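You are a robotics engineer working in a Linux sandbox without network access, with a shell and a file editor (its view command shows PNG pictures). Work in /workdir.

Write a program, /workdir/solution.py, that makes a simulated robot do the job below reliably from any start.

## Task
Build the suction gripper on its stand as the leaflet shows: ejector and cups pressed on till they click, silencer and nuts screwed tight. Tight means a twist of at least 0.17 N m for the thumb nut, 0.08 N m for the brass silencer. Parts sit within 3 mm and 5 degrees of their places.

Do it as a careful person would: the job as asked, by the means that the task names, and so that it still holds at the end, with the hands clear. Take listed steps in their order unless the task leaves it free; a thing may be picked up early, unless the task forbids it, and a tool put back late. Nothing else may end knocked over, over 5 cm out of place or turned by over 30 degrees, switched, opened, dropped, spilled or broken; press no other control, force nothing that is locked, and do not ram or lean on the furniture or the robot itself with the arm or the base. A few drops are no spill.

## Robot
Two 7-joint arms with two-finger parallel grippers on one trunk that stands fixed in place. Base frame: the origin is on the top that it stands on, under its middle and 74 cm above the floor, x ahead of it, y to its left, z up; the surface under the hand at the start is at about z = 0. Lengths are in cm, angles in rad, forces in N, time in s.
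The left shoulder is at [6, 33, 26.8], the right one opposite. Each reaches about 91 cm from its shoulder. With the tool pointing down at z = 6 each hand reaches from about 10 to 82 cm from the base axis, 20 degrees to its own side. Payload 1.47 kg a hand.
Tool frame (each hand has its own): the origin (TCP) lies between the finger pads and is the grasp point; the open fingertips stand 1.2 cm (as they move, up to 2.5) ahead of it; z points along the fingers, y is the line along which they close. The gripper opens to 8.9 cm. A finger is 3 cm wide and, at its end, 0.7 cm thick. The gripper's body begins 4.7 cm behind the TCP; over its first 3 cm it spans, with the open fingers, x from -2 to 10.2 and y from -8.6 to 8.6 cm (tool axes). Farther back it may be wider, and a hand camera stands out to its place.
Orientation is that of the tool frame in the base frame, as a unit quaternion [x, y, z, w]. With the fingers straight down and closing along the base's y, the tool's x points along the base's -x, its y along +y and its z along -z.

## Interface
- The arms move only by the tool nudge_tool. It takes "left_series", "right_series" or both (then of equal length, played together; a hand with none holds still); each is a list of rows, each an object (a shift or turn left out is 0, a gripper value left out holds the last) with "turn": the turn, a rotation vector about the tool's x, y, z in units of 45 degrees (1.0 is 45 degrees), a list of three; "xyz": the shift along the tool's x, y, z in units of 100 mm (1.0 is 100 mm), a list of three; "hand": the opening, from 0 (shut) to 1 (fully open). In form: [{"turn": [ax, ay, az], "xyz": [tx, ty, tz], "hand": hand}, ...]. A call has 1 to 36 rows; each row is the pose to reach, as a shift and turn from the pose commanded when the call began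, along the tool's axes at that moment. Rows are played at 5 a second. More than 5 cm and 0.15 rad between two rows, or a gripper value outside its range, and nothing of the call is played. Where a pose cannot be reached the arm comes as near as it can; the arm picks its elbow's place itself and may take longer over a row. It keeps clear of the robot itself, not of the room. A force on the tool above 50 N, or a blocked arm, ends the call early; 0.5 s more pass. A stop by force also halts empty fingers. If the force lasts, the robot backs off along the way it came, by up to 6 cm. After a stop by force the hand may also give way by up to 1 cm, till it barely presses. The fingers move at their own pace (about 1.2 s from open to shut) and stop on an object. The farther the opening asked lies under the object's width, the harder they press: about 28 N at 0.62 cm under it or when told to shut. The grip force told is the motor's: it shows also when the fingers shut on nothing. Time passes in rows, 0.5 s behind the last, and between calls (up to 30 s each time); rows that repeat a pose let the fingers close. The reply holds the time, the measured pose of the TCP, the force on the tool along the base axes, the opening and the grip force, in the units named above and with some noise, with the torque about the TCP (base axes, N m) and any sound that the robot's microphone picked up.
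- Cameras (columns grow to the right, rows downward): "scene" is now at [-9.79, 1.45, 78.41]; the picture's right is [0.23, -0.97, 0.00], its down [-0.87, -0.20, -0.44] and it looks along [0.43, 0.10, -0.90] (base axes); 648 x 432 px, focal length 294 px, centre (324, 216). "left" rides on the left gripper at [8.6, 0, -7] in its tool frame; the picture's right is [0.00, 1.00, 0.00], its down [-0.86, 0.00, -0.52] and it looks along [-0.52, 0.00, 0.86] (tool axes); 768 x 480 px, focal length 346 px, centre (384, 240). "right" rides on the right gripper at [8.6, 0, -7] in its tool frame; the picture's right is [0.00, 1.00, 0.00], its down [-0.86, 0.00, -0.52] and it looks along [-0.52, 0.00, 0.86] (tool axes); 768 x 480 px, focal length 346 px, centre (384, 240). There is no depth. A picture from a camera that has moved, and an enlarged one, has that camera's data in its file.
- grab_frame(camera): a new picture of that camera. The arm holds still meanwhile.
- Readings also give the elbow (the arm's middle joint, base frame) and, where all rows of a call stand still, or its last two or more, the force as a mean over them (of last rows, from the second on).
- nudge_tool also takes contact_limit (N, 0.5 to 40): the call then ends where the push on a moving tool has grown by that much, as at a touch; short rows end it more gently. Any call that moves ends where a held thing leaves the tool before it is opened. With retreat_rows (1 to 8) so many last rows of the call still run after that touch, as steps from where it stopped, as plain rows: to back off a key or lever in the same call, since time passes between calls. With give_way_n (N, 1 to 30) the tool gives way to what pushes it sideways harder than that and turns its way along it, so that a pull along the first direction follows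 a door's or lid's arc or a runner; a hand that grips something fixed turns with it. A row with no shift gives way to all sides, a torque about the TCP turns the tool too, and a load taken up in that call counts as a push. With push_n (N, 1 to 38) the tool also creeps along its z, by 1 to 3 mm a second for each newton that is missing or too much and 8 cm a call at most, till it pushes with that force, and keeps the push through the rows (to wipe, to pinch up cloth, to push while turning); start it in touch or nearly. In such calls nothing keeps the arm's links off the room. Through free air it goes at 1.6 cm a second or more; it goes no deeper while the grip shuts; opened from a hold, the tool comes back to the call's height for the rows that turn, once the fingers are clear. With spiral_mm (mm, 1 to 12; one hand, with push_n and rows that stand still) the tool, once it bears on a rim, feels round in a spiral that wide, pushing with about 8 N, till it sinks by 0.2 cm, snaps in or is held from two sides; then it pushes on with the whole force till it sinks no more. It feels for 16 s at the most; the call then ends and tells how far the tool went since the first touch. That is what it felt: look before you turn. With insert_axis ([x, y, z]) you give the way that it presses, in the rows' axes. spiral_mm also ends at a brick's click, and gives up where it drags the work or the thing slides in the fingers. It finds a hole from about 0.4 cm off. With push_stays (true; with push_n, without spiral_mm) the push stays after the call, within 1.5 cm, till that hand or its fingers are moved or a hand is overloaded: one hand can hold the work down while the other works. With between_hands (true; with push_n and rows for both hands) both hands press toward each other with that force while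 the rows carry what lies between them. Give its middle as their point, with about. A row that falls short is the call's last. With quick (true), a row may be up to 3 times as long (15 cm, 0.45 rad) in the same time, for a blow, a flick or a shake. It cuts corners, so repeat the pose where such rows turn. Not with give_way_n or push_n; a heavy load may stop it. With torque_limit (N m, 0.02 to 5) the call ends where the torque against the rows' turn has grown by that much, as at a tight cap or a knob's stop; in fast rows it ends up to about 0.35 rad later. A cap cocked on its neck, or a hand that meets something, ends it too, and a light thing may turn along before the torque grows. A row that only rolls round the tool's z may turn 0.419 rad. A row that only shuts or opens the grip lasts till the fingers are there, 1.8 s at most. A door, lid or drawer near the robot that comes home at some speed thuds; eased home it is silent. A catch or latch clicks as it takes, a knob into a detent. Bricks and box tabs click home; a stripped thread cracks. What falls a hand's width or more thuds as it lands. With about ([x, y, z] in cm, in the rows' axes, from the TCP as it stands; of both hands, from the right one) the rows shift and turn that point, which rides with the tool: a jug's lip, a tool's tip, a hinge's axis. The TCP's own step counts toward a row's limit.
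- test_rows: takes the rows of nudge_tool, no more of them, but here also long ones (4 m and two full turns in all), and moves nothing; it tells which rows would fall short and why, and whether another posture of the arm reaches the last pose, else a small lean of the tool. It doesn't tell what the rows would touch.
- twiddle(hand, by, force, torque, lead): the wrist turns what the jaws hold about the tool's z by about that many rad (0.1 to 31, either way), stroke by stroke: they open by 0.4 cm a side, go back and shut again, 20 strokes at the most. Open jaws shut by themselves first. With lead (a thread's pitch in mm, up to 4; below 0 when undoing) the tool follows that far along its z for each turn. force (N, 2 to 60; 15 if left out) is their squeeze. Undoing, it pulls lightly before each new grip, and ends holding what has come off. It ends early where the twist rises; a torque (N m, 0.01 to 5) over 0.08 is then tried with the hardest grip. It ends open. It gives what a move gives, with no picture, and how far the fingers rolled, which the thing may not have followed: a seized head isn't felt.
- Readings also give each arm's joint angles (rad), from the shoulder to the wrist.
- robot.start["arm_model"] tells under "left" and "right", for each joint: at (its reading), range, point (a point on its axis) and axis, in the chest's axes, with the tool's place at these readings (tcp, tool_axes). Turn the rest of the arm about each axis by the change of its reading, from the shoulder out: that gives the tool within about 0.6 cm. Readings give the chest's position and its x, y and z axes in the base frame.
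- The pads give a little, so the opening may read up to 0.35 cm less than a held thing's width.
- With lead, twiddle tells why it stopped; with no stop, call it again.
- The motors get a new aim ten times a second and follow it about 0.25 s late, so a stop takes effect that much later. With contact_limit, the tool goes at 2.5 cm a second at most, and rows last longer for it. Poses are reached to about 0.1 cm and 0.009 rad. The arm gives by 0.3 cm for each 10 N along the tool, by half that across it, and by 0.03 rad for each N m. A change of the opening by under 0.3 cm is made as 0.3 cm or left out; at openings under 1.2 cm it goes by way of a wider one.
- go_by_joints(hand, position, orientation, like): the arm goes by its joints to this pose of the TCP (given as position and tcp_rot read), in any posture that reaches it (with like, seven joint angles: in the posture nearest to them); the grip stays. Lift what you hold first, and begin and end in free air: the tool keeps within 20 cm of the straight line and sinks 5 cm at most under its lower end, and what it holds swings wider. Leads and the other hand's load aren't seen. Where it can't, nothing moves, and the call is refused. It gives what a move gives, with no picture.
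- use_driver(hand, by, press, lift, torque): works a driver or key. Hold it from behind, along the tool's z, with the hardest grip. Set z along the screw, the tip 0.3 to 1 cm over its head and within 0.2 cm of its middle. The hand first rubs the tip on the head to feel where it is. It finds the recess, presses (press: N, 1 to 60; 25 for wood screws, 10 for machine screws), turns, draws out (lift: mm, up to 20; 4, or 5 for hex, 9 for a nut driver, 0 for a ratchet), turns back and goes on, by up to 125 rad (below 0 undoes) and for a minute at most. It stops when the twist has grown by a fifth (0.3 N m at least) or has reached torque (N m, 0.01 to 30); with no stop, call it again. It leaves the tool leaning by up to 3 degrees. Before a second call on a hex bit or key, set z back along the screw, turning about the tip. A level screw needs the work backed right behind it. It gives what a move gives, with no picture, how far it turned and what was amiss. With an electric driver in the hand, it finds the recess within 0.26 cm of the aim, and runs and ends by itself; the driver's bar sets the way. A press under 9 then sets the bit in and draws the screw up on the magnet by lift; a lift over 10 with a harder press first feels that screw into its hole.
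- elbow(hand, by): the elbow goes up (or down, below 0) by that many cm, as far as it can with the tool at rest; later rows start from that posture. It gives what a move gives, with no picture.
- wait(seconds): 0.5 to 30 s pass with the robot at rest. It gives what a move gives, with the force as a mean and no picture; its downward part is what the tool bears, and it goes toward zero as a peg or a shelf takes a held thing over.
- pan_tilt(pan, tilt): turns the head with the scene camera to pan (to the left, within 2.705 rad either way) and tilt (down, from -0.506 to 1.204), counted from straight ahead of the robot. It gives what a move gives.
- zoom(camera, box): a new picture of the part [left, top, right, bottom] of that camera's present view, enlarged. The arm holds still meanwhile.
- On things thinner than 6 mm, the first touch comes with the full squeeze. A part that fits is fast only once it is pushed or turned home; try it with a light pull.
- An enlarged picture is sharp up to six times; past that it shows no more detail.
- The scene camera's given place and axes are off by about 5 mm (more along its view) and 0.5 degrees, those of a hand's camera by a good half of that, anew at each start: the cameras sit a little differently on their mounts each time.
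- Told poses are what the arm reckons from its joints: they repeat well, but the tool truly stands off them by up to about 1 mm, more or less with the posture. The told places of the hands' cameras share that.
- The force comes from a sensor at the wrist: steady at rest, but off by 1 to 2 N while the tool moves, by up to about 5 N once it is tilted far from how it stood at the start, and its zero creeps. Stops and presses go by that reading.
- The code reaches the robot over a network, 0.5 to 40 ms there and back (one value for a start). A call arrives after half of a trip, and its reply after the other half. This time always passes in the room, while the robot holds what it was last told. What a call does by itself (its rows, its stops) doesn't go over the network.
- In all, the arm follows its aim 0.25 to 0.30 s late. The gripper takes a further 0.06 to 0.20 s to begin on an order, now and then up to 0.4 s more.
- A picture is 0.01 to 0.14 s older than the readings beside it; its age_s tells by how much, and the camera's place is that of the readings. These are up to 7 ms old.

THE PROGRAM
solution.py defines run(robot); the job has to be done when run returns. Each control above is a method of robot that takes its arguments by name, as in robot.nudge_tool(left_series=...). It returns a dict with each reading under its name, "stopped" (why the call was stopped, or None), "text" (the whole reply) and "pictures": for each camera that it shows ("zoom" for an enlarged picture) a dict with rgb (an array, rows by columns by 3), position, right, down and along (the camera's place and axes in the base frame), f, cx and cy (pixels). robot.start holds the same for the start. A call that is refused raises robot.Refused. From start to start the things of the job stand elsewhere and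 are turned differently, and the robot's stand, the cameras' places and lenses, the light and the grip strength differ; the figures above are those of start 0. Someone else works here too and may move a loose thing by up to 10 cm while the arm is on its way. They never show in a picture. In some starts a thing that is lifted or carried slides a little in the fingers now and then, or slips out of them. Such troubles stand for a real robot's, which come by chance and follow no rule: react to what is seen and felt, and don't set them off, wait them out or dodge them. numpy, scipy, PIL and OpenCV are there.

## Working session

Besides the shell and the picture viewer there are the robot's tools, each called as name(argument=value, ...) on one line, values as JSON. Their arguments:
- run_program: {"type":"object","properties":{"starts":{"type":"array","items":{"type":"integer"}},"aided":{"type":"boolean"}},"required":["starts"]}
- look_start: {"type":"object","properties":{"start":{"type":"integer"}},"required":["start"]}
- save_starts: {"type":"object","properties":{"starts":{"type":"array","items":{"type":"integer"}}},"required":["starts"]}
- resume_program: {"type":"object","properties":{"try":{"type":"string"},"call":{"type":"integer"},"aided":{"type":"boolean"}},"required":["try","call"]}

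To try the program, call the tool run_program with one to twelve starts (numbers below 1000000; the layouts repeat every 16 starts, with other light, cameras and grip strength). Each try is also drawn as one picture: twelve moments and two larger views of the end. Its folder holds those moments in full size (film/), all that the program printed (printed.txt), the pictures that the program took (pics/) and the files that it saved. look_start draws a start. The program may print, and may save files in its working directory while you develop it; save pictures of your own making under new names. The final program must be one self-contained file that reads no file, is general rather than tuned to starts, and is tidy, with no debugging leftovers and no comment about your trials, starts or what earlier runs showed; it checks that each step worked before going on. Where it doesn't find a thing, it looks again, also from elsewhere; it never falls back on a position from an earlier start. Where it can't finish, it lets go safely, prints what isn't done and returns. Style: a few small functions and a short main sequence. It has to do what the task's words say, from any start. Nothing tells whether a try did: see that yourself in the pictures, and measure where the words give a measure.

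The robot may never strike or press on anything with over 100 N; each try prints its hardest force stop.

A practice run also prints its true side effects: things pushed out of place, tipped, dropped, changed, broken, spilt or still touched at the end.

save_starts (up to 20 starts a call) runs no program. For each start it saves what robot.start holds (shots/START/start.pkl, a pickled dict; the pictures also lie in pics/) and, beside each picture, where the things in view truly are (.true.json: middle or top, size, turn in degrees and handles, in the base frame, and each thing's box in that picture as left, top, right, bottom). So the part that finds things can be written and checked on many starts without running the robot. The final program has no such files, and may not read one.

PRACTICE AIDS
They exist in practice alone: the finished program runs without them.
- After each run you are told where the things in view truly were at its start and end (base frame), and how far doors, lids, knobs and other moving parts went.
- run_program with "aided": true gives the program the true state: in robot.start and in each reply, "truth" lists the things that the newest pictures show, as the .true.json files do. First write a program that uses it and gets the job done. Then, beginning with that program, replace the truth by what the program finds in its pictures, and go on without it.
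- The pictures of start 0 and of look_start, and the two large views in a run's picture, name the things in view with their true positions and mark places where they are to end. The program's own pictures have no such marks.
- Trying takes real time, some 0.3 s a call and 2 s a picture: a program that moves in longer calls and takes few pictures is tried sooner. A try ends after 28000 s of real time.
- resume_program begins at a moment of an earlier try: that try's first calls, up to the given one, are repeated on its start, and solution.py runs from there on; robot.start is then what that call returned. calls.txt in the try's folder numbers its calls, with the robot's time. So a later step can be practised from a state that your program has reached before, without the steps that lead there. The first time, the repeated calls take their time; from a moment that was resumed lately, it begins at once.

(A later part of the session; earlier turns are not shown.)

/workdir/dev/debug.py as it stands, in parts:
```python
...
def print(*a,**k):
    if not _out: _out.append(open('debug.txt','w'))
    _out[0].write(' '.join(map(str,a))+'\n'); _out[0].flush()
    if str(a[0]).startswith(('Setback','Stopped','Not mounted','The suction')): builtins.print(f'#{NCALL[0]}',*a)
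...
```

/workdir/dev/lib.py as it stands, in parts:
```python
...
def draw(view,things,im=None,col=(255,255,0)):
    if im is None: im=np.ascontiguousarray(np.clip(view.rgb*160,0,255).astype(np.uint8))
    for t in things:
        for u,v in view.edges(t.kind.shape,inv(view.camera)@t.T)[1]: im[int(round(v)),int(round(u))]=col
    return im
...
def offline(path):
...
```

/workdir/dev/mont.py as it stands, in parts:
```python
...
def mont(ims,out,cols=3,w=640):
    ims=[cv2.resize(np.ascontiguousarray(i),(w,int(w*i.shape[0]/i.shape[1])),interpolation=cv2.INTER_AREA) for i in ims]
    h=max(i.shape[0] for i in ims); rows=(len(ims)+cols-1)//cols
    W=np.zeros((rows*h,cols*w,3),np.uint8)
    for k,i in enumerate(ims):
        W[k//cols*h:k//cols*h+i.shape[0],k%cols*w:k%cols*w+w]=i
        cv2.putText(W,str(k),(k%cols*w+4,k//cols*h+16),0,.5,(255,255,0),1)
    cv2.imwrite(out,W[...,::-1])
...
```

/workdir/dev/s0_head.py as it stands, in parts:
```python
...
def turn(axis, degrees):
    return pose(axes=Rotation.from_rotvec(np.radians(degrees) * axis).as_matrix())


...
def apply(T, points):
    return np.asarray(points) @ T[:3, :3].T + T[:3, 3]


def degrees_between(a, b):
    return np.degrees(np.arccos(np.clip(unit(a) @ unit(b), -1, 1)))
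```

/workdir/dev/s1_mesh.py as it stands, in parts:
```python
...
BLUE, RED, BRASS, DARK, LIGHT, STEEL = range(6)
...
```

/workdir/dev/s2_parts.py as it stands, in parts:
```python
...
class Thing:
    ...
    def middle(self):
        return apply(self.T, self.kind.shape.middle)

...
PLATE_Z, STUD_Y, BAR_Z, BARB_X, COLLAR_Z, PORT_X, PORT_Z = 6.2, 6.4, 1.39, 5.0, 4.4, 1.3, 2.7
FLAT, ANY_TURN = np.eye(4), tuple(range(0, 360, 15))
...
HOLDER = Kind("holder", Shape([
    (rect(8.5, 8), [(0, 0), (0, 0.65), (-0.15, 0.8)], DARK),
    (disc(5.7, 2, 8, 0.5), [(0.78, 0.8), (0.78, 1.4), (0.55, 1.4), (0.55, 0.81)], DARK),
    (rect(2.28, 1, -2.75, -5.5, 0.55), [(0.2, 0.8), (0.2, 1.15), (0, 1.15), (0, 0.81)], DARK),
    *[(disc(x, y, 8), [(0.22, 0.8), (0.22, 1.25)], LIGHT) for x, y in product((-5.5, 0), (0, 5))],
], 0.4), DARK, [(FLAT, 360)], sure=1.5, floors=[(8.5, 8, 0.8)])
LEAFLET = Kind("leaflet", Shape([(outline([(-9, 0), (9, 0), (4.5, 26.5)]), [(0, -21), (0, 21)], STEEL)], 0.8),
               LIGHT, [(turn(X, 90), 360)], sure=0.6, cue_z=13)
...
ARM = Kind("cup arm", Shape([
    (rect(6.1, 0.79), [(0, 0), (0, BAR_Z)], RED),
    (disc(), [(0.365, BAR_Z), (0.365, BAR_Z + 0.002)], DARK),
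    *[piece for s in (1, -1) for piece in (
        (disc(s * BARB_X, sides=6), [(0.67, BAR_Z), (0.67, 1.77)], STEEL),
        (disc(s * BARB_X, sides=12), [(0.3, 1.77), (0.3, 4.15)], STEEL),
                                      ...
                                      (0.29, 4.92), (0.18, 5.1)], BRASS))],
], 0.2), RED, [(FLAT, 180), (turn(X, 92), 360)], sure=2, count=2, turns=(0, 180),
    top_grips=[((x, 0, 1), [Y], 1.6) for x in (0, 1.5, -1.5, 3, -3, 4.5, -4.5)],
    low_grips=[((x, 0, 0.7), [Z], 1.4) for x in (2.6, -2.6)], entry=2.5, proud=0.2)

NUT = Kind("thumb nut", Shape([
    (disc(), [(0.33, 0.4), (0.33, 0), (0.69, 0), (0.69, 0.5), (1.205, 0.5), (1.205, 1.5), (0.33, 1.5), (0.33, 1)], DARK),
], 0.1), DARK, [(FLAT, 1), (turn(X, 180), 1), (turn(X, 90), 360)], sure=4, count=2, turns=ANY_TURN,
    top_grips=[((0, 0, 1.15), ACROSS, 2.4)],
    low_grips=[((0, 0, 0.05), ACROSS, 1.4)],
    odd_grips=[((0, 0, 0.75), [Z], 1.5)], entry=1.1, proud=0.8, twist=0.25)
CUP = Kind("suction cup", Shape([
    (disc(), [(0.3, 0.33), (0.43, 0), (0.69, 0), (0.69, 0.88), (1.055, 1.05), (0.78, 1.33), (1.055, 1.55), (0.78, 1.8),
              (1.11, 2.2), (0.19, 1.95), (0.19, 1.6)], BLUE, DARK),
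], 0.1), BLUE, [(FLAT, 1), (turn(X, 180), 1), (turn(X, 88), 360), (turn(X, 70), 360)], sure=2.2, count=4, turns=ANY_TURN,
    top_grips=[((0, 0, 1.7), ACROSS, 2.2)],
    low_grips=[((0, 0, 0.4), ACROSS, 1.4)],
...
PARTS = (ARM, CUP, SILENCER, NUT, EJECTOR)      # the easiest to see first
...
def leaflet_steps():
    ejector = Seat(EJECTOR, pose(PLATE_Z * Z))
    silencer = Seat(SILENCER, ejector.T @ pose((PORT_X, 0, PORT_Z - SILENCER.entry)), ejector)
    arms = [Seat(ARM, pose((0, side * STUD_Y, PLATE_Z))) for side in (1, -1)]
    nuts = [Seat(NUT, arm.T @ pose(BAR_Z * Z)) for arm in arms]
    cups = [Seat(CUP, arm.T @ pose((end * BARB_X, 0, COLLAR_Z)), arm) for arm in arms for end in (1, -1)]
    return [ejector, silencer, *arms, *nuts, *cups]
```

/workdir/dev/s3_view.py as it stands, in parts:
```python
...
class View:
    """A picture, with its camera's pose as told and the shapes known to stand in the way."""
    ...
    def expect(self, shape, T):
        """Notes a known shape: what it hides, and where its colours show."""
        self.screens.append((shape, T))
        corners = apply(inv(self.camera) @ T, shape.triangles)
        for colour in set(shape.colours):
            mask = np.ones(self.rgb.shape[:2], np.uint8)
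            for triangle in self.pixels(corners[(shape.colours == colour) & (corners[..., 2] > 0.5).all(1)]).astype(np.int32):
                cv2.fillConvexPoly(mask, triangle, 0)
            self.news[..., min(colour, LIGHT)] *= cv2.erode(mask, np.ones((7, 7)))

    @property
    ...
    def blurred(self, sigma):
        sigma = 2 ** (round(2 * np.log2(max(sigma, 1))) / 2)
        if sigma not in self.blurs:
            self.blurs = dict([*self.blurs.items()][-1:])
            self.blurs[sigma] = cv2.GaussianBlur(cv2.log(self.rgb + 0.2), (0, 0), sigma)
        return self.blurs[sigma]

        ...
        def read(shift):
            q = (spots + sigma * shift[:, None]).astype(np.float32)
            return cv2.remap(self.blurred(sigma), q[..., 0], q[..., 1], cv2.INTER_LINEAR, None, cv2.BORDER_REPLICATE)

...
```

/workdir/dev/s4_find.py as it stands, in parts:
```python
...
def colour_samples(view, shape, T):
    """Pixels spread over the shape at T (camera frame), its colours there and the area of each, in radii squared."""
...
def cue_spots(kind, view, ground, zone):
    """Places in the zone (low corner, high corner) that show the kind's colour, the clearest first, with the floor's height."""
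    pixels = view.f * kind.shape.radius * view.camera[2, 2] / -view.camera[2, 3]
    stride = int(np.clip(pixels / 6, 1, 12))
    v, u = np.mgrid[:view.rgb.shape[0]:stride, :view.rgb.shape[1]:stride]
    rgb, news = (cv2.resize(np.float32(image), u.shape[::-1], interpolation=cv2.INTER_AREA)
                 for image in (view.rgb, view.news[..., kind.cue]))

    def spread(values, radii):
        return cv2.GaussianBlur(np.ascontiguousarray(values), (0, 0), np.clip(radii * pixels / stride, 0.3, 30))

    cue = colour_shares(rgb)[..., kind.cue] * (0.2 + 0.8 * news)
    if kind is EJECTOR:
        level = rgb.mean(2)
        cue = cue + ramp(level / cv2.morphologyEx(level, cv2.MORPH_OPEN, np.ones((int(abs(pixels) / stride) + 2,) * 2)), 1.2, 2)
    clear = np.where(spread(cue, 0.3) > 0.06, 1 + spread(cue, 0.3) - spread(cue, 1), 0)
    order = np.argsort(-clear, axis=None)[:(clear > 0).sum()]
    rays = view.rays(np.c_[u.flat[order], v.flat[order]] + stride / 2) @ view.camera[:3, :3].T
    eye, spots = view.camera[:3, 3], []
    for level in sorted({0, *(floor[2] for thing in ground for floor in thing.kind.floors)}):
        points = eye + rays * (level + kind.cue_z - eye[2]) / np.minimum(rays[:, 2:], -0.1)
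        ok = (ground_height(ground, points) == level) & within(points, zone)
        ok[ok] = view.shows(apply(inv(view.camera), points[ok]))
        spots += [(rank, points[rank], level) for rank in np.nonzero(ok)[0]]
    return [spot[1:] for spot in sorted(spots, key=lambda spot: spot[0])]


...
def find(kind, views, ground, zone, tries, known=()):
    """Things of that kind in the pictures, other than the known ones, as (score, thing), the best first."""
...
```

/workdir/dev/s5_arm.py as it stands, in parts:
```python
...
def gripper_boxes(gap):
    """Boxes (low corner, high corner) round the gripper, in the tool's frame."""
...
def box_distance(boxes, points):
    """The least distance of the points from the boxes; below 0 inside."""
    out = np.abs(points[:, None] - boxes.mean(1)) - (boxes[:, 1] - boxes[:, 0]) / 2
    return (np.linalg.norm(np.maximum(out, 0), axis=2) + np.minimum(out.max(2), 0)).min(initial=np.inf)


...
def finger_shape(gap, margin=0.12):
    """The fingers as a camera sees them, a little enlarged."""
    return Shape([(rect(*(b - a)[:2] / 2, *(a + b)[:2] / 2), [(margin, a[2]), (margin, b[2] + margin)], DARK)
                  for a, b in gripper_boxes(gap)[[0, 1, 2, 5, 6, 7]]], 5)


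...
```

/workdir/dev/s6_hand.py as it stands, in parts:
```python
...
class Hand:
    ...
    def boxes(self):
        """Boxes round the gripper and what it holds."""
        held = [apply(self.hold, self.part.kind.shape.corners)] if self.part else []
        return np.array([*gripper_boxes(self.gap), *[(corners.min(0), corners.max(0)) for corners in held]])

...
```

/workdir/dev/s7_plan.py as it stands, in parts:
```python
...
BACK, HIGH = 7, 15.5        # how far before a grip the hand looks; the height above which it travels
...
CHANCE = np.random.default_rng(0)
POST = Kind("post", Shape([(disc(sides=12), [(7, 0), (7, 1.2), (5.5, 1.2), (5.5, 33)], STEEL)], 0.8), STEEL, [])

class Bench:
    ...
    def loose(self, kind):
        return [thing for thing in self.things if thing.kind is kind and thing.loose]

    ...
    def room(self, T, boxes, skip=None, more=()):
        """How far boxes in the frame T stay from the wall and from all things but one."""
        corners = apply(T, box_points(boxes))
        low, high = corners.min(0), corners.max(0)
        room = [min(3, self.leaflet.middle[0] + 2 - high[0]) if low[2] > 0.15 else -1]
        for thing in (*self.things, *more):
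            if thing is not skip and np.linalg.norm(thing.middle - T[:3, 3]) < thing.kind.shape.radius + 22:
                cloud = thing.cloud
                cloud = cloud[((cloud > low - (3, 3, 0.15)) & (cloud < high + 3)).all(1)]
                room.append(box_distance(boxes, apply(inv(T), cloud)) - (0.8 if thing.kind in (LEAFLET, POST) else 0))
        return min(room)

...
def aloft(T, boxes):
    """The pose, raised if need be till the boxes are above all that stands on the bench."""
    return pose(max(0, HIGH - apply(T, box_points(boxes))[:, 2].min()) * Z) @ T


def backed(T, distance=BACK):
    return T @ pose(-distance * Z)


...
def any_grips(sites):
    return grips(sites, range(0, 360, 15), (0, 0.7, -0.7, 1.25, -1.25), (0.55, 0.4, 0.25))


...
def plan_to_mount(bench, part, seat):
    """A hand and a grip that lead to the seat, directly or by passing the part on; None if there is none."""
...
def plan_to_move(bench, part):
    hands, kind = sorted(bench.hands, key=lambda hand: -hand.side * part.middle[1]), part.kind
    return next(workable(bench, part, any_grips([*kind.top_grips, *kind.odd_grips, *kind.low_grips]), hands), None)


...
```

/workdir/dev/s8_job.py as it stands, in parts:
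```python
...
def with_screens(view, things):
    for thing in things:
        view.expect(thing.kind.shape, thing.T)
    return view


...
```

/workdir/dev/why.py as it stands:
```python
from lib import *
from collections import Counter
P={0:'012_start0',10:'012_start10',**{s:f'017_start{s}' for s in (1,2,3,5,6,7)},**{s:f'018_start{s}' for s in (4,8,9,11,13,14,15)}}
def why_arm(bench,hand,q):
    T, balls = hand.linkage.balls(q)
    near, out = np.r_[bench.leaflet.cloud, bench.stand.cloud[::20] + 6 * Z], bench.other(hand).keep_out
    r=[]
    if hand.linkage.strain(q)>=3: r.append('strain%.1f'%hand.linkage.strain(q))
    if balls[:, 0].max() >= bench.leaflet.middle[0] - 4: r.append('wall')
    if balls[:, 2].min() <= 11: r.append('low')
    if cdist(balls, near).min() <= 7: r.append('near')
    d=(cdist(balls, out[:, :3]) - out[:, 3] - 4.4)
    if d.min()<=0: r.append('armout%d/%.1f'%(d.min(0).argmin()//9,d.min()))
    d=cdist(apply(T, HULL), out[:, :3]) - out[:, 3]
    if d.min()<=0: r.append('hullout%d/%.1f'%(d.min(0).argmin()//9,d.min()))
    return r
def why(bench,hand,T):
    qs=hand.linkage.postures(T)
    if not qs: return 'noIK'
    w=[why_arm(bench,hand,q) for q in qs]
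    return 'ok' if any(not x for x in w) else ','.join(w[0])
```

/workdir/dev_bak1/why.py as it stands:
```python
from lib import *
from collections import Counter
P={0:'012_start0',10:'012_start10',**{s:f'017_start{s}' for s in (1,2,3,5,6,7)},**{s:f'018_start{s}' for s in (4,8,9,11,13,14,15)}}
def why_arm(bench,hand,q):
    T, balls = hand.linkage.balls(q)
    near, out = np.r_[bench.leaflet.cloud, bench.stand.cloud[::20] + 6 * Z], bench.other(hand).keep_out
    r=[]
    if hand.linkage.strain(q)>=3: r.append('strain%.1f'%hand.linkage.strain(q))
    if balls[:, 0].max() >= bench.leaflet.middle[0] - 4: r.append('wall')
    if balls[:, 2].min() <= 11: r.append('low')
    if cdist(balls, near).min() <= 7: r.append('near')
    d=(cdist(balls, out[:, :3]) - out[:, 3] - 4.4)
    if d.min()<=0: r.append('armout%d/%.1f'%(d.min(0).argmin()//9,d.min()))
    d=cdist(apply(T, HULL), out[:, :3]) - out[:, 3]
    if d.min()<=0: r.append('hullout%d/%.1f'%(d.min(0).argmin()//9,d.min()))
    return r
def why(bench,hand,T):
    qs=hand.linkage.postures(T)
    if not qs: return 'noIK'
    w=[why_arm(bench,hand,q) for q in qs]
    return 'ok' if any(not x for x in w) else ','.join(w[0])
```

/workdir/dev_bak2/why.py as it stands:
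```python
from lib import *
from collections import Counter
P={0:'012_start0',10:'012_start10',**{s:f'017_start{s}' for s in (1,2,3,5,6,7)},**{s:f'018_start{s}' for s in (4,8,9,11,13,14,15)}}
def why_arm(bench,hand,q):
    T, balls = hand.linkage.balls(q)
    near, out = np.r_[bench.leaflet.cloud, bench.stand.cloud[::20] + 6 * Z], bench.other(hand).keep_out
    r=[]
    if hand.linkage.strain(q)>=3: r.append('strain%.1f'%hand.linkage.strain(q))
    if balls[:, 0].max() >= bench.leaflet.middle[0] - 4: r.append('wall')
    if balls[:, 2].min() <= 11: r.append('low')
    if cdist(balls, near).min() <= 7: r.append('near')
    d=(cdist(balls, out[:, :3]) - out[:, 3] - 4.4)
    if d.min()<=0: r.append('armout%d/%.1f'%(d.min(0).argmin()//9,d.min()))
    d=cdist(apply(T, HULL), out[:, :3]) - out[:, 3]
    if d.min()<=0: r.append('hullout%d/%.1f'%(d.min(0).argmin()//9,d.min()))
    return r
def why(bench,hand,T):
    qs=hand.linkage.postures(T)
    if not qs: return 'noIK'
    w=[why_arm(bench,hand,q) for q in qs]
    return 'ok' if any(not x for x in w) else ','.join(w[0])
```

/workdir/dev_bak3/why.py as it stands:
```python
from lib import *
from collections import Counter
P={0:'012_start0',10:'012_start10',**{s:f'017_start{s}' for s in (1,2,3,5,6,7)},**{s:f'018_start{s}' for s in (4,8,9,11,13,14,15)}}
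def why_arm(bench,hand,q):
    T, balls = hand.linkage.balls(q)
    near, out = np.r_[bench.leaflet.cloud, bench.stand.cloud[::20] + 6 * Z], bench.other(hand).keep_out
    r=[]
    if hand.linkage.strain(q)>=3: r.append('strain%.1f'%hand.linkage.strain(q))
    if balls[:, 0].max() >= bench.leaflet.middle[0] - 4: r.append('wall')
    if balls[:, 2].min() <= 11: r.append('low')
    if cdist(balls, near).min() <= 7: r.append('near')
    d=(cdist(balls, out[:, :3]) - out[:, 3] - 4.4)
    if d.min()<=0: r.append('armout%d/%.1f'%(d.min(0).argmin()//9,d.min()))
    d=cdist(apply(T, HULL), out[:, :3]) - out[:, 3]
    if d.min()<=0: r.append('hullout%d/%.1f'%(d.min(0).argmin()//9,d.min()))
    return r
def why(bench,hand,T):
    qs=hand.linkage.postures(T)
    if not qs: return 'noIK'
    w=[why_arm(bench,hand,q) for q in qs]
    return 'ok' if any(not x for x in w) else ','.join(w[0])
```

View /workdir/pics/m.png

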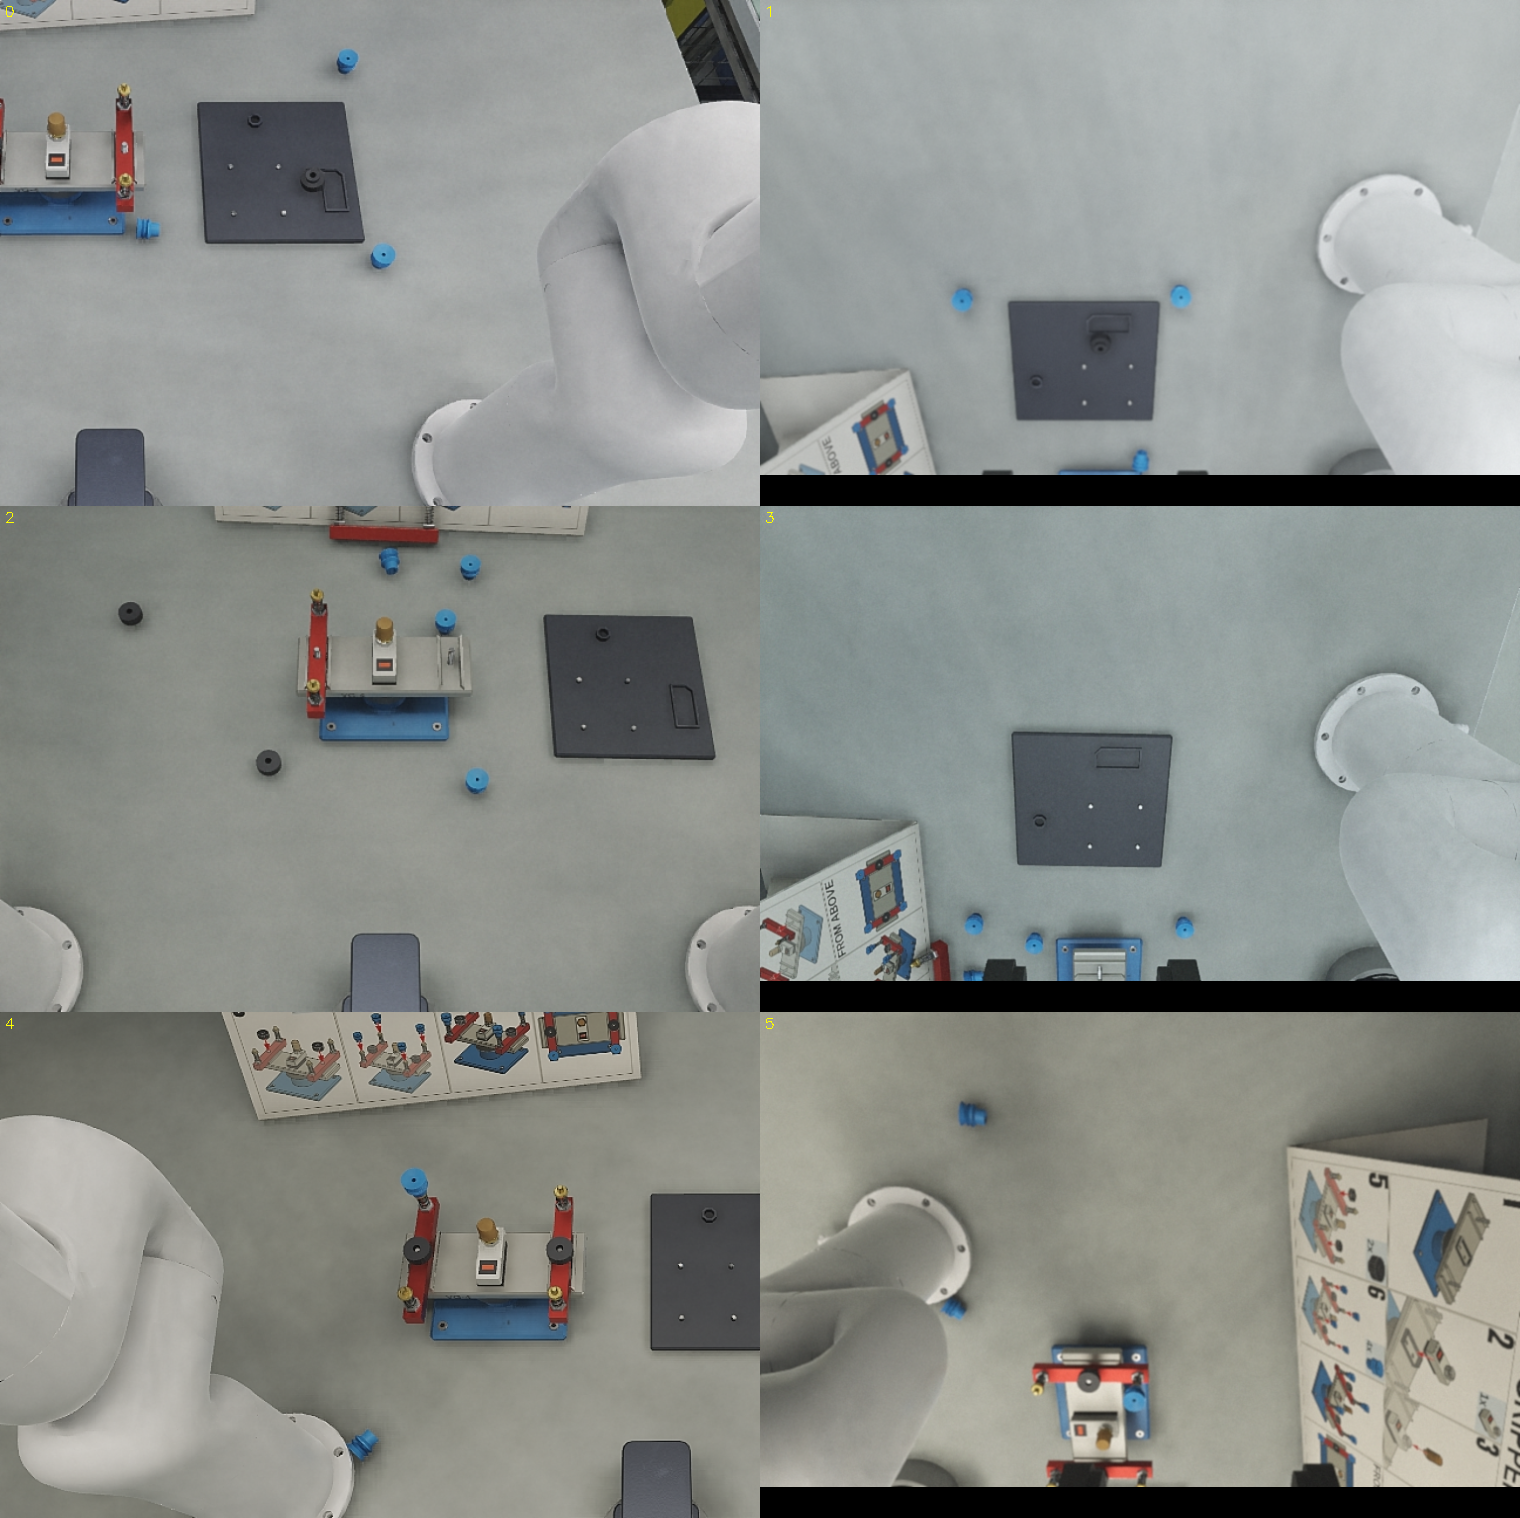

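```bash
cd /workdir/dev; ls /workdir/runs/030_start80/ /workdir/runs/030_start79 /workdir/runs/030_start76; cat > w3.py <<'EOF'
from why import *
import glob
f=sorted(glob.glob('/workdir/runs/030_start80/state_*.pkl'),key=lambda s:int(s.split('_')[-1][:-4]))[-1]
b,seats=offline(f)
part=b.loose(CUP)[0]; print(part.middle,part.T[:3,2])
kind=part.kind
C=Counter(); best=[]
for grip in any_grips([*kind.top_grips, *kind.odd_grips, *kind.low_grips]):
    T=part.T@grip.tool; lean=degrees_between(T[:3,2],-Z)
    if not(lean<70 and abs(T[2,1])<0.3): continue
    grip=replace(grip,spare=0.8)
    way = [T, backed(T, BACK / 2), backed(T), aloft(backed(T), grip.boxes())]
    r=min(b.room(W,grip.boxes(),part) for W in way)
    own = box_distance(gripper_boxes(grip.width + 0.3), apply(inv(grip.tool), part.kind.shape.cloud))
    if r<-0.5 or own<0.03: C['room']+=1; continue
    best.append((r,lean,grip,T,way))
best.sort(key=lambda e:-e[0]); print(len(best),C)
for r,lean,grip,T,way in best[:14]:
    print('%.2f lean %.0f'%(r,lean),T[:3,2],T[:3,0],grip.width,[(why(b,h,T),why(b,h,way[-1])) for h in b.hands])
EOF
OMP_NUM_THREADS=1 timeout 500 python w3.py
```

```text
/workdir/runs/030_start76:
calls.txt
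debug.txt
film
film.png
fits.pkl
log.pkl
pics
printed.txt
solution.py
state_0.pkl
state_132.pkl
state_191.pkl
state_260.pkl
state_342.pkl
state_36.pkl
state_379.pkl

/workdir/runs/030_start79:
calls.txt
debug.txt
film
film.png
fits.pkl
log.pkl
pics
printed.txt
solution.py
state_0.pkl
state_171.pkl
state_188.pkl
state_36.pkl
state_91.pkl

/workdir/runs/030_start80/:
calls.txt
debug.txt
film
film.png
fits.pkl
log.pkl
pics
printed.txt
solution.py
state_0.pkl
state_147.pkl
state_168.pkl
state_217.pkl
state_261.pkl
state_282.pkl
state_299.pkl
state_37.pkl
state_387.pkl
state_501.pkl
state_66.pkl
[ 69.13 -55.97   1.07] [0.08 1.   0.04]
0 Counter({'room': 1890})
```

```bash
cd /workdir/dev; grep "find: suction" /workdir/runs/030_start80/debug.txt | tail -32 | cut -c1-200; sed -i 's/^f=sorted.*/f="\/workdir\/runs\/030_start80\/state_387.pkl"/; s/^part=b.loose(CUP)\[0\]/part=min(b.loose(CUP),key=lambda p:p.middle[0])/' w3.py; OMP_NUM_THREADS=1 timeout 500 python w3.py
```

```text
find: suction cup 6.0 [ 62.5 -55.2   1. ] t70; 5.6 [ 66.8 -57.5   1. ] t70; 5.3 [ 68.  -56.6   1.1] t0; 4.9 [ 67.9 -55.2   1.1] t88; 3.0 [ 9.5 26.3  1.1] t88 (26.8s)
find: suction cup 4.2 [ 9.5 26.2  1.1] t89; 3.9 [33.2 33.3  1.1] t88; 0.0 [28.9 15.6  2.1] t0 (4.6s)
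find: suction cup 4.6 [ 9.6 26.1  1.1] t88 (11.2s)
find: suction cup 6.0 [ 62.5 -55.2   1. ] t70; 5.6 [ 66.8 -57.5   1. ] t70; 5.2 [ 68.  -56.6   1.1] t0; 5.1 [ 69.1 -56.    1.1] t88; 4.9 [ 63.9 -57.    1.1] t88 (25.0s)
find: suction cup 8.3 [33.1 33.1  1.1] t88 (1.4s)
find: suction cup 3.9 [ 9.5 26.2  1.1] t88; 0.7 [36.7 10.   1.1] t0; 0.0 [28.9 16.2  2.1] t0; -0.4 [29.6 21.5  2.1] t180 (3.7s)
find: suction cup 4.0 [ 9.5 26.2  1.1] t88 (11.4s)
find: suction cup 6.1 [ 62.5 -55.3   1. ] t70; 5.7 [ 66.8 -57.5   1. ] t70; 5.3 [ 68.  -56.6   1.1] t0; 5.0 [ 63.8 -57.    1.1] t88; 4.8 [ 66.7 -55.2   1. ] t70 (25.6s)
find: suction cup 4.2 [ 9.5 26.2  1.1] t88; 0.8 [36.7 10.   1.1] t0 (4.1s)
find: suction cup 4.7 [ 9.6 26.1  1.1] t88 (11.2s)
find: suction cup 6.0 [ 62.5 -55.3   1. ] t70; 5.7 [ 69.5 -56.    1. ] t70; 5.6 [ 65.3 -57.1   1. ] t70; 4.9 [ 63.8 -57.    1.1] t88; 4.7 [ 66.7 -55.2   1. ] t70 (24.6s)
find: suction cup 4.3 [ 9.5 26.2  1.1] t89; 0.8 [36.7 10.   1.1] t0 (3.9s)
find: suction cup 4.3 [ 9.6 26.1  1.1] t88; 0.0 [ 8.7 28.5  1. ] t70 (10.9s)
find: suction cup 6.2 [ 62.5 -55.3   1. ] t70; 5.7 [ 66.8 -57.5   1. ] t70; 5.6 [ 64.8 -56.9   1. ] t70; 5.1 [ 67.3 -55.3   1.1] t88; 4.9 [ 69.5 -57.2   1. ] t70 (24.5s)
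find: suction cup 4.2 [ 9.5 26.2  1.1] t89; 0.8 [36.7 10.   1.1] t0; -0.5 [29.6 21.5  2.1] t180 (4.2s)
find: suction cup 4.5 [ 9.6 26.1  1.1] t88 (12.3s)
find: suction cup 5.9 [ 62.5 -55.3   1. ] t70; 5.8 [ 65.3 -57.1   1. ] t70; 5.2 [ 68.  -56.6   1.1] t0; 4.8 [ 66.7 -55.2   1. ] t70; 4.6 [ 68.7 -55.6   1. ] t70 (22.3s)
find: suction cup 4.2 [ 9.5 26.2  1.1] t89; 0.7 [36.7 10.   1.1] t0 (3.3s)
find: suction cup 4.5 [ 9.6 26.2  1.1] t88 (11.8s)
find: suction cup 5.9 [ 62.5 -55.2   1. ] t70; 5.7 [ 65.3 -57.1   1. ] t70; 5.0 [ 68.  -56.    1.1] t0; 3.7 [ 9.5 26.3  1.1] t88; 1.2 [ 72.4 -57.9   1.1] t0 (26.0s)
find: suction cup 4.2 [ 9.5 26.2  1.1] t89; 0.7 [36.7 10.   1.1] t0 (3.8s)
find: suction cup 4.2 [ 9.6 26.2  1.1] t88 (11.8s)
find: suction cup 6.1 [ 62.6 -55.3   1. ] t70; 5.6 [ 65.3 -57.1   1. ] t70; 5.3 [ 68.  -56.6   1.1] t0; 5.0 [ 63.9 -57.1   1.1] t88; 4.8 [ 66.7 -55.2   1. ] t70 (24.2s)
find: suction cup 4.3 [ 9.5 26.2  1.1] t89; 0.7 [36.7 10.   1.1] t0 (3.9s)
find: suction cup 4.3 [ 9.6 26.1  1.1] t88 (12.4s)
find: suction cup 6.1 [ 62.6 -55.3   1. ] t70; 5.7 [ 65.3 -57.1   1. ] t70; 5.2 [ 68.  -56.6   1.1] t0; 5.0 [ 63.9 -57.    1.1] t88; 4.8 [ 67.9 -55.2   1.1] t88 (22.3s)
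find: suction cup 4.2 [ 9.5 26.2  1.1] t89; 0.8 [36.7 10.   1.1] t0 (4.0s)
find: suction cup 5.0 [ 9.6 26.1  1.1] t88 (11.7s)
find: suction cup 6.2 [ 62.6 -55.2   1. ] t70; 5.6 [ 66.8 -57.5   1. ] t70; 5.3 [ 68.  -56.6   1.1] t0; 5.0 [ 63.8 -57.    1.1] t88; 4.8 [ 66.8 -55.2   1. ] t70 (26.3s)
find: suction cup 3.6 [ 9.4 26.3  1. ] t70; 0.8 [36.7 10.   1.1] t0; -0.7 [29.6 21.5  2.1] t180 (4.6s)
find: suction cup 4.8 [ 9.6 26.1  1.1] t88 (12.5s)
find: suction cup 6.1 [ 62.5 -55.3   1. ] t70; 5.7 [ 66.8 -57.5   1. ] t70; 5.4 [ 69.3 -57.3   1. ] t70; 4.9 [ 63.8 -57.    1.1] t88; 4.9 [ 67.3 -55.3   1.1] t88 (25.2s)
[ 9.5  26.22  1.07] [-0.74  0.67  0.03]
0 Counter({'room': 1890})
```

```bash
cd /workdir/dev; cat > w4.py <<'EOF'
from why import *
b,seats=offline("/workdir/runs/030_start80/state_387.pkl")
print([(t.kind.name,t.middle) for t in b.things])
part=min(b.loose(CUP),key=lambda p:p.middle[0]); kind=part.kind
R=[]
for grip in any_grips([*kind.top_grips, *kind.odd_grips, *kind.low_grips]):
    T=part.T@grip.tool; lean=degrees_between(T[:3,2],-Z)
    if not(lean<70 and abs(T[2,1])<0.3): continue
    grip=replace(grip,spare=0.8)
    way = [T, backed(T, BACK / 2), backed(T), aloft(backed(T), grip.boxes())]
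    own = box_distance(gripper_boxes(grip.width + 0.3), apply(inv(grip.tool), part.kind.shape.cloud))
    r=[b.room(W,grip.boxes(),part) for W in way]
    R.append((min(r),np.array(r),own,lean,T[:3,3],T[:3,2],T[:3,0],grip.width))
R.sort(key=lambda e:-e[0])
for e in R[:8]: print(e)
L=pickle.load(open('/workdir/runs/030_start80/log.pkl','rb')); W=pickle.load(open('/workdir/runs/030_start80/fits.pkl','rb'))['white']
ims=[]
for i,c in ((81,b.head),(82,b.hands[0].camera)):
    v=View(L[i],W[L[i]['hand']],c.mount); im=draw(v,b.things[:3]); ims.append(im)
mont(ims,'/workdir/pics/m.png',2,760)
EOF
OMP_NUM_THREADS=1 timeout 500 python w4.py
```

```text
[('post', array([ 0. ,  0. , 16.5])), ('post', array([ 6. , 33. , 16.5])), ('post', array([  6. , -33. ,  16.5])), ('leaflet', array([57.24, 23.59, 13.28])), ('stand', array([25.02, 15.03,  4.35])), ('ejector', array([25.03, 15.03,  7.55])), ('cup arm', array([25.06, 21.43,  8.75])), ('silencer', array([26.33, 15.02,  9.7 ])), ('cup arm', array([25.  ,  8.63,  8.75])), ('suction cup', array([30.06, 21.4 , 11.7 ])), ('thumb nut', array([25.05, 21.43,  8.34])), ('thumb nut', array([25.  ,  8.63,  8.34])), ('holder', array([26.99, -7.47,  0.71])), ('suction cup', array([20.06, 21.45, 11.7 ])), ('suction cup', array([33.04, 33.03,  1.08])), ('suction cup', array([ 9.5 , 26.22,  1.07]))]
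(np.float64(0.13340826753633617), array([0.13, 0.97, 1.7 , 2.02]), np.float64(-0.16905174673496687), np.float64(16.56117605424738), array([10.99, 24.87,  3.01]), array([-0.21,  0.19, -0.96]), array([ 0.71, -0.65, -0.29]), 1.4)
(np.float64(-0.4668600234571867), array([-0.47,  0.49,  1.42,  3.  ]), np.float64(-0.16488206989662135), np.float64(34.65506216448031), array([ 9.65, 25.19,  3.53]), array([-0.23,  0.52, -0.82]), array([ 0.72, -0.48, -0.51]), 1.4)
(np.float64(-0.5196963714115763), array([-0.31, -0.39, -0.52,  3.  ]), np.float64(-0.06365680099258281), np.float64(48.432650532027445), array([10.16, 24.76,  3.42]), array([-0.41,  0.62, -0.66]), array([-0.63,  0.33,  0.7 ]), 1.4)
(np.float64(-0.5665917324636649), array([-0.57,  0.34,  1.39,  1.31]), np.float64(-0.2049999999999999), np.float64(16.56117605424738), array([10.46, 25.35,  3.06]), array([-0.21,  0.19, -0.96]), array([ 0.71, -0.65, -0.29]), 1.4)
(np.float64(-0.5665917324636649), array([-0.57,  0.35,  1.46,  1.36]), np.float64(-0.16905174673496687), np.float64(16.56117605424738), array([10.49, 25.32,  3.21]), array([-0.21,  0.19, -0.96]), array([ 0.71, -0.65, -0.29]), 1.4)
(np.float64(-0.6753137595419616), array([-0.68,  0.49,  1.42,  2.29]), np.float64(-0.16488206989662135), np.float64(34.65506216448031), array([ 9.65, 25.19,  3.53]), array([-0.23,  0.52, -0.82]), array([-0.72,  0.48,  0.51]), 1.4)
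(np.float64(-0.6861122696016306), array([-0.69, -0.33,  0.03, -0.07]), np.float64(0.1600000000000001), np.float64(15.077481835129962), array([10.59, 24.44,  3.19]), array([ 0.16,  0.21, -0.97]), array([ 0.74, -0.67, -0.03]), 1.4)
(np.float64(-0.7451785291205562), array([-0.75,  0.09,  1.34,  1.34]), np.float64(-0.16905174673496687), np.float64(22.237600024620814), array([ 9.17, 25.65,  3.48]), array([-0.04,  0.38, -0.93]), array([ 0.75, -0.6 , -0.28]), 1.4)
```

View /workdir/pics/m.png

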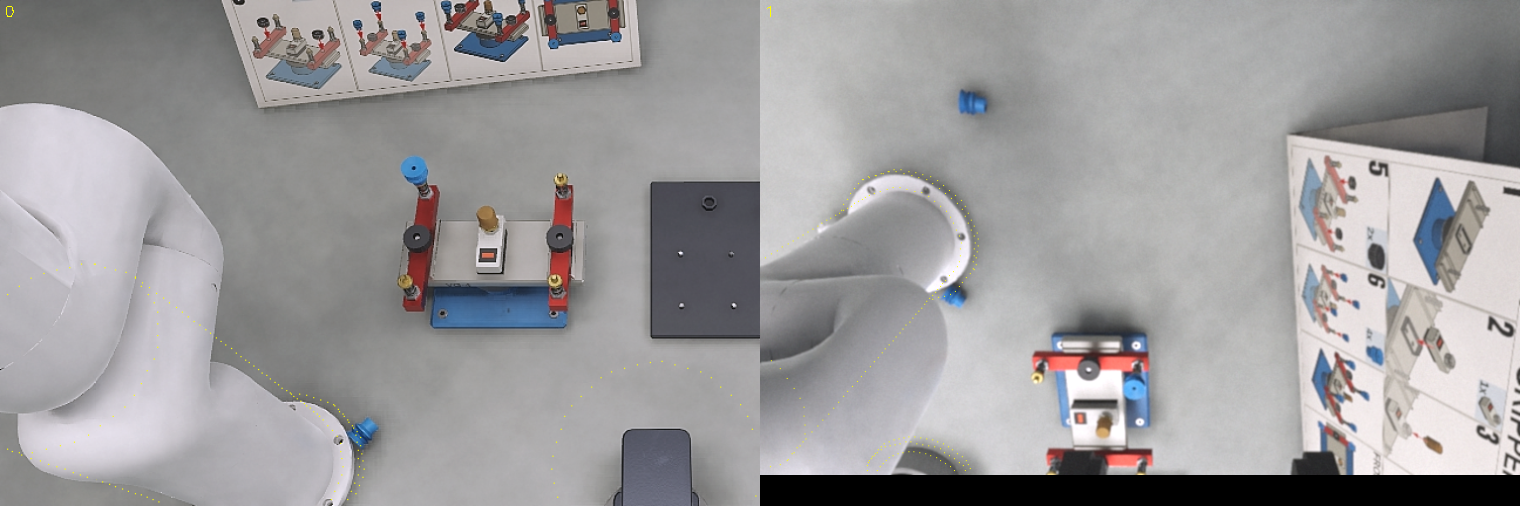

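```bash
cd /workdir/dev; cat > n1.py <<'EOF'
from lib import *
for d in sorted(glob.glob('/workdir/runs/02[127]_start*')+glob.glob('/workdir/runs/030_*'))[::2]:
    st=sorted(glob.glob(d+'/state_*.pkl'),key=lambda s:int(s.split('_')[-1][:-4]))
    b,seats=offline(st[0]); L=pickle.load(open(d+'/log.pkl','rb'))
    out=[]
    for cam,idx in ((b.head,(1,2,3)),(b.hands[0].camera,(4,)),(b.hands[1].camera,(5,))):
        H=[];N=[]
        for i in idx:
            assert L[i]['hand']==cam.name
            v=View(L[i],cam.white,cam.mount)
            for t in b.things:
                if t.kind in(NUT,HOLDER):
                    try: uv,c,_=colour_samples(v,t.kind.shape,inv(v.camera)@t.T)
                    except Exception: continue
                    u,w=np.rint(uv).astype(int).T; (N if t.kind is NUT else H).extend(v.rgb[w,u])
        if len(H)>50 and len(N)>50:
            h=np.median(H,0); H=np.array(H)/h; N=np.array(N)/h
            out.append(f"{cam.name} h{h} Hb10 {np.percentile(H[:,2],5):.2f} Nb {np.percentile(N[:,2],[25,50,75])} Nr {np.median(N[:,0]):.2f}")
    print(d[-7:],' | '.join(out))
EOF
OMP_NUM_THREADS=1 timeout 500 python n1.py
```

```text
Traceback (most recent call last):
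  File "/workdir/dev/n1.py", line 4, in <module>
    b,seats=offline(st[0]); L=pickle.load(open(d+'/log.pkl','rb'))
            ~~~~~~~^^^^^^^
  File "/workdir/dev/lib.py", line 32, in offline
    r=Fake(); b,seats=g['restore'](r,pickle.load(open(path,'rb')))
                      ~~~~~~~~~~~~^^^^^^^^^^^^^^^^^^^^^^^^^^^^^^^^
  File "<string>", line 8, in restore
IndexError: list index out of range
```

```bash
cd /workdir/dev; sed -i 's/offline(st\[0\])/offline(st[1])/' n1.py; OMP_NUM_THREADS=1 timeout 500 python n1.py
```

```text
start32 scene h[0.53 0.54 0.59] Hb10 0.88 Nb [0.61 0.76 0.85] Nr 0.81
start34 scene h[0.55 0.56 0.61] Hb10 0.68 Nb [0.76 0.84 0.96] Nr 0.88
start39 scene h[0.48 0.48 0.54] Hb10 0.88 Nb [0.59 0.86 0.89] Nr 0.91
start42 scene h[0.54 0.54 0.6 ] Hb10 0.87 Nb [0.54 0.73 0.75] Nr 0.76
start51 scene h[0.47 0.47 0.52] Hb10 0.83 Nb [0.55 0.83 0.89] Nr 0.88
start53 scene h[0.48 0.48 0.53] Hb10 0.91 Nb [0.57 0.77 0.86] Nr 0.81
start57 scene h[0.45 0.46 0.51] Hb10 0.77 Nb [0.54 0.72 0.85] Nr 0.77
start62 scene h[0.48 0.5  0.55] Hb10 0.79 Nb [0.76 0.89 1.11] Nr 0.96 | right h[0.5  0.51 0.55] Hb10 0.84 Nb [0.58 0.8  0.84] Nr 0.84
start64 scene h[0.53 0.54 0.6 ] Hb10 0.86 Nb [0.49 0.71 0.77] Nr 0.76
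start66 scene h[0.57 0.57 0.63] Hb10 0.64 Nb [0.82 0.88 1.05] Nr 0.92
start69 scene h[0.49 0.49 0.54] Hb10 0.91 Nb [0.63 0.79 0.88] Nr 0.85
start72 scene h[0.51 0.51 0.55] Hb10 0.88 Nb [0.64 0.96 1.01] Nr 1.03 | right h[0.55 0.55 0.6 ] Hb10 0.80 Nb [0.67 0.89 1.25] Nr 0.95
start74 scene h[0.52 0.53 0.58] Hb10 0.83 Nb [0.56 0.74 0.79] Nr 0.78
start76 scene h[0.49 0.5  0.56] Hb10 0.91 Nb [0.62 0.75 0.79] Nr 0.80
start78 scene h[0.49 0.5  0.55] Hb10 0.77 Nb [0.65 0.85 1.13] Nr 0.90 | right h[0.52 0.53 0.57] Hb10 0.85 Nb [0.56 0.8  0.84] Nr 0.85
start80 scene h[0.51 0.5  0.56] Hb10 0.89 Nb [0.47 0.7  0.74] Nr 0.75
```

```bash
cd /workdir/dev; cat t9.py; python - <<'EOF'
def sub(f,a,b):
    s=open(f).read(); assert s.count(a)==1,(f,a,s.count(a)); open(f,'w').write(s.replace(a,b))
sub('s3_view.py','''            self.news[..., min(colour, LIGHT)] *= cv2.erode(mask, np.ones((7, 7)))
''','''            mask = cv2.erode(mask, np.ones((7, 7)))
            if shape is HOLDER.shape and colour == DARK and not mask.all():     # a black part on it is darker still
                blue, patch = self.blurred(1)[..., 2], np.ones((int(0.5 * self.f / corners[..., 2].max()) + 1,) * 2)
                mask |= cv2.morphologyEx(np.uint8(blue < np.median(blue[mask == 0]) - 0.09), cv2.MORPH_OPEN, patch)
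            self.news[..., min(colour, LIGHT)] *= mask
''')
sub('s4_find.py','''    clear = np.where(spread(cue, 0.3) > 0.06, 1 + spread(cue, 0.3) - spread(cue, 1), 0)
''','''    apart = spread(cue, 2) < (0.33 if kind in PARTS else np.inf)
    clear = np.where(apart & (spread(cue, 0.3) > 0.06), 1 + spread(cue, 0.3) - spread(cue, 1), 0)
''')
sub('s4_find.py','    apart = spread','    small = spread'); sub('s4_find.py','np.where(apart &','np.where(small &')
sub('s2_parts.py','RED, [(FLAT, 180), (turn(X, 92), 360)], sure=2','RED, [(FLAT, 180), (turn(X, 92), 360), (turn(X, 35), 360)], sure=2')
sub('s2_parts.py','''    low_grips=[((x, 0, 0.7), [Z], 1.4) for x in (2.6, -2.6)], entry''','''    low_grips=[((x, 0, 0.7), [Z], 1.4) for x in (2.6, -2.6)],
    odd_grips=[((x, 0, 2.4), [X, Y], 0.7) for x in (BARB_X, -BARB_X)], entry''')
sub('s7_plan.py','[(7, 0), (7, 1.2), (5.5, 1.2), (5.5, 33)]','[(6.4, 0), (6.4, 0.9), (4.8, 0.9), (4.8, 10), (5.5, 15), (5.5, 33)]')
sub('s7_plan.py','''                room.append(box_distance(boxes, apply(inv(T), cloud)) - (0.8 if thing.kind in (LEAFLET, POST) else 0))
''','''                distance = box_distance(boxes, apply(inv(T), cloud))
                room.append(distance - (np.clip(0.75 * distance, 0, 0.8) if thing.kind in (LEAFLET, POST) else 0))
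''')
EOF
cat > n2.py <<'EOF'
from lib import *
def test(run,state,idx,kinds,zone,tries):
    d='/workdir/runs/'+run; b,seats=offline(f'{d}/state_{state}.pkl'); L=pickle.load(open(d+'/log.pkl','rb'))
    cams={c.name:c for c in (b.head,*[h.camera for h in b.hands])}
    b.things=[t for t in b.things if not t.loose or t.kind is HOLDER]
    V=[]
    for i in idx:
        c=cams[L[i]['hand']]; v=View(L[i],c.white,c.mount)
        if c.name!='scene':
            h=b.hands[c.name=='right']; v.tool=v.told@inv(h.lens); v.expect(finger_shape(8.88),v.tool)
        V.append(with_screens(v,b.things))
    for k in kinds:
        t=time.time(); r=find(k,V,b.ground,np.array(zone),tries,b.parts)
        print(run,idx,k.name,'; '.join(f"{s:.1f} {t.middle.round(1)} t{degrees_between(t.T[:3,2],Z):.0f}" for s,t in r[:5]),'%.0fs'%(time.time()-t))
    return b,V,r
if __name__=='__main__':
    Z1=[(1, -52, 0), (63, 58, 5)]; Z3=[(-8, -62, 0), (72, 62, 9)]
    b,V,r=test('030_start76',379,range(112,117),[NUT],Z1,4)
    ims=[draw(V[0],[r[0][1]]),np.dstack([V[0].news[...,DARK]*255]*3)]
    test('030_start76',379,range(122,127),[NUT],Z3,21)
    test('030_start79',188,range(60,65),[ARM],Z1,4)
    b,V,r=test('030_start79',188,range(70,75),[ARM],Z3,21)
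    ims.append(draw(V[1],[r[0][1]]))
    b.things.append(r[0][1]); t=time.time(); p=plan_to_mount(b,r[0][1],leaflet_steps()[3]) or plan_to_move(b,r[0][1]); print(p and (len(p),p[1].width,p[1].spare,(r[0][1].T@p[1].tool)[:3]),time.time()-t)
    L=pickle.load(open('/workdir/runs/030_start80/log.pkl','rb')); i=[i for i,p in enumerate(L) if p['call']>400 and p['hand']=='scene'][0]; print([(k,L[k]['hand']) for k in range(i,i+6)])
    test('030_start80',387,range(i,i+5),[CUP],Z3,21)
    b,seats=offline("/workdir/runs/030_start80/state_387.pkl"); part=min(b.loose(CUP),key=lambda p:p.middle[0])
    t=time.time(); p=plan_to_mount(b,part,seats[9]) or plan_to_move(b,part); print(p and (len(p),p[0].name,p[1].width,p[1].spare,(part.T@p[1].tool)[:3]),time.time()-t)
    mont(ims,'/workdir/pics/m.png',3,648)
EOF
OMP_NUM_THREADS=1 timeout 560 python n2.py
```

```text
# offline survey on logged pictures
from lib import *
import lib
src=open('debug.py').read(); 
_f=lib.find
def f(kind,*a):
    r=_f(kind,*a); print('   ',kind.name,'; '.join(f"{s:.1f} {t.middle.round(1)} t{degrees_between(t.T[:3,2],Z):.0f}" for s,t in r[:kind.count+2])); return r
lib.find=f
for d in sys.argv[1:]:
    L=pickle.load(open(f'/workdir/runs/{d}/log.pkl','rb')); bench,seats=offline(f'/workdir/runs/{d}/state_36.pkl')
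    C={c.name:c for c in (bench.head,*[h.camera for h in bench.hands])}
    V=[View(p,C[p['hand']].white,C[p['hand']].mount) for p in L[:14]]
    for v,p in zip(V,L):
        if p['hand']!='scene': h=bench.hands[p['hand']=='right']; v.expect(finger_shape(8.88),v.told@inv(h.lens))
    old=bench.parts; bench.things=[t for t in bench.things if t.kind not in PARTS]; t=time.time(); print(d)
    ok=find_parts(bench,V[1:6],[(1, -52, 0), (63, 58, 5)], 3, 2)
    ok2=ok or find_parts(bench,V[6:14],[(1, -52, 0), (63, 58, 9)], 12, 2)
    print(' ',ok,ok2,'%.0fs'%(time.time()-t),max(min(np.linalg.norm(p.middle-o.middle) for p in bench.parts) for o in old),flush=True)
030_start76 range(112, 117) thumb nut 5.5 [ 35.2 -20.7   1.5] t180; 3.9 [ 42.1 -15.4   1.6] t0; 2.4 [58.1 25.   1.2] t90; 2.3 [12.6  0.9  1.2] t90; 2.2 [10.2  0.9  1.2] t90 4s
030_start76 range(122, 127) thumb nut 6.4 [-6.4 48.8  0.7] t0; 6.2 [ 34.7 -20.6   1.6] t180; 5.2 [49.1  0.1  0.7] t0; 5.0 [21.6 -0.   0.7] t0; 4.3 [47.4  0.   0.7] t0 16s
030_start79 range(60, 65) cup arm 2.8 [56.6  0.1  2.5] t36; 0.0 [53.6  6.   0.7] t92 8s
030_start79 range(70, 75) cup arm 3.2 [56.6  0.   2.5] t37 12s
(2, 0.7, 1.0, array([[-0.99,  0.04, -0.11, 55.73],
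       [ 0.04,  1.  ,  0.01,  5.06],
       [ 0.11,  0.  , -0.99,  4.64]])) 1.334470272064209
[(100, 'scene'), (101, 'right'), (102, 'right'), (103, 'right'), (104, 'right'), (105, 'scene')]
030_start80 range(100, 105) suction cup 5.0 [ 65.8 -57.1   1. ] t70; 4.7 [ 71.8 -57.1   1. ] t70; 4.6 [ 9.6 26.1  1.1] t88; 4.5 [ 62.  -55.2   1. ] t70; 4.5 [ 69.7 -56.9   1. ] t70 26s
None 70.49625778198242
```

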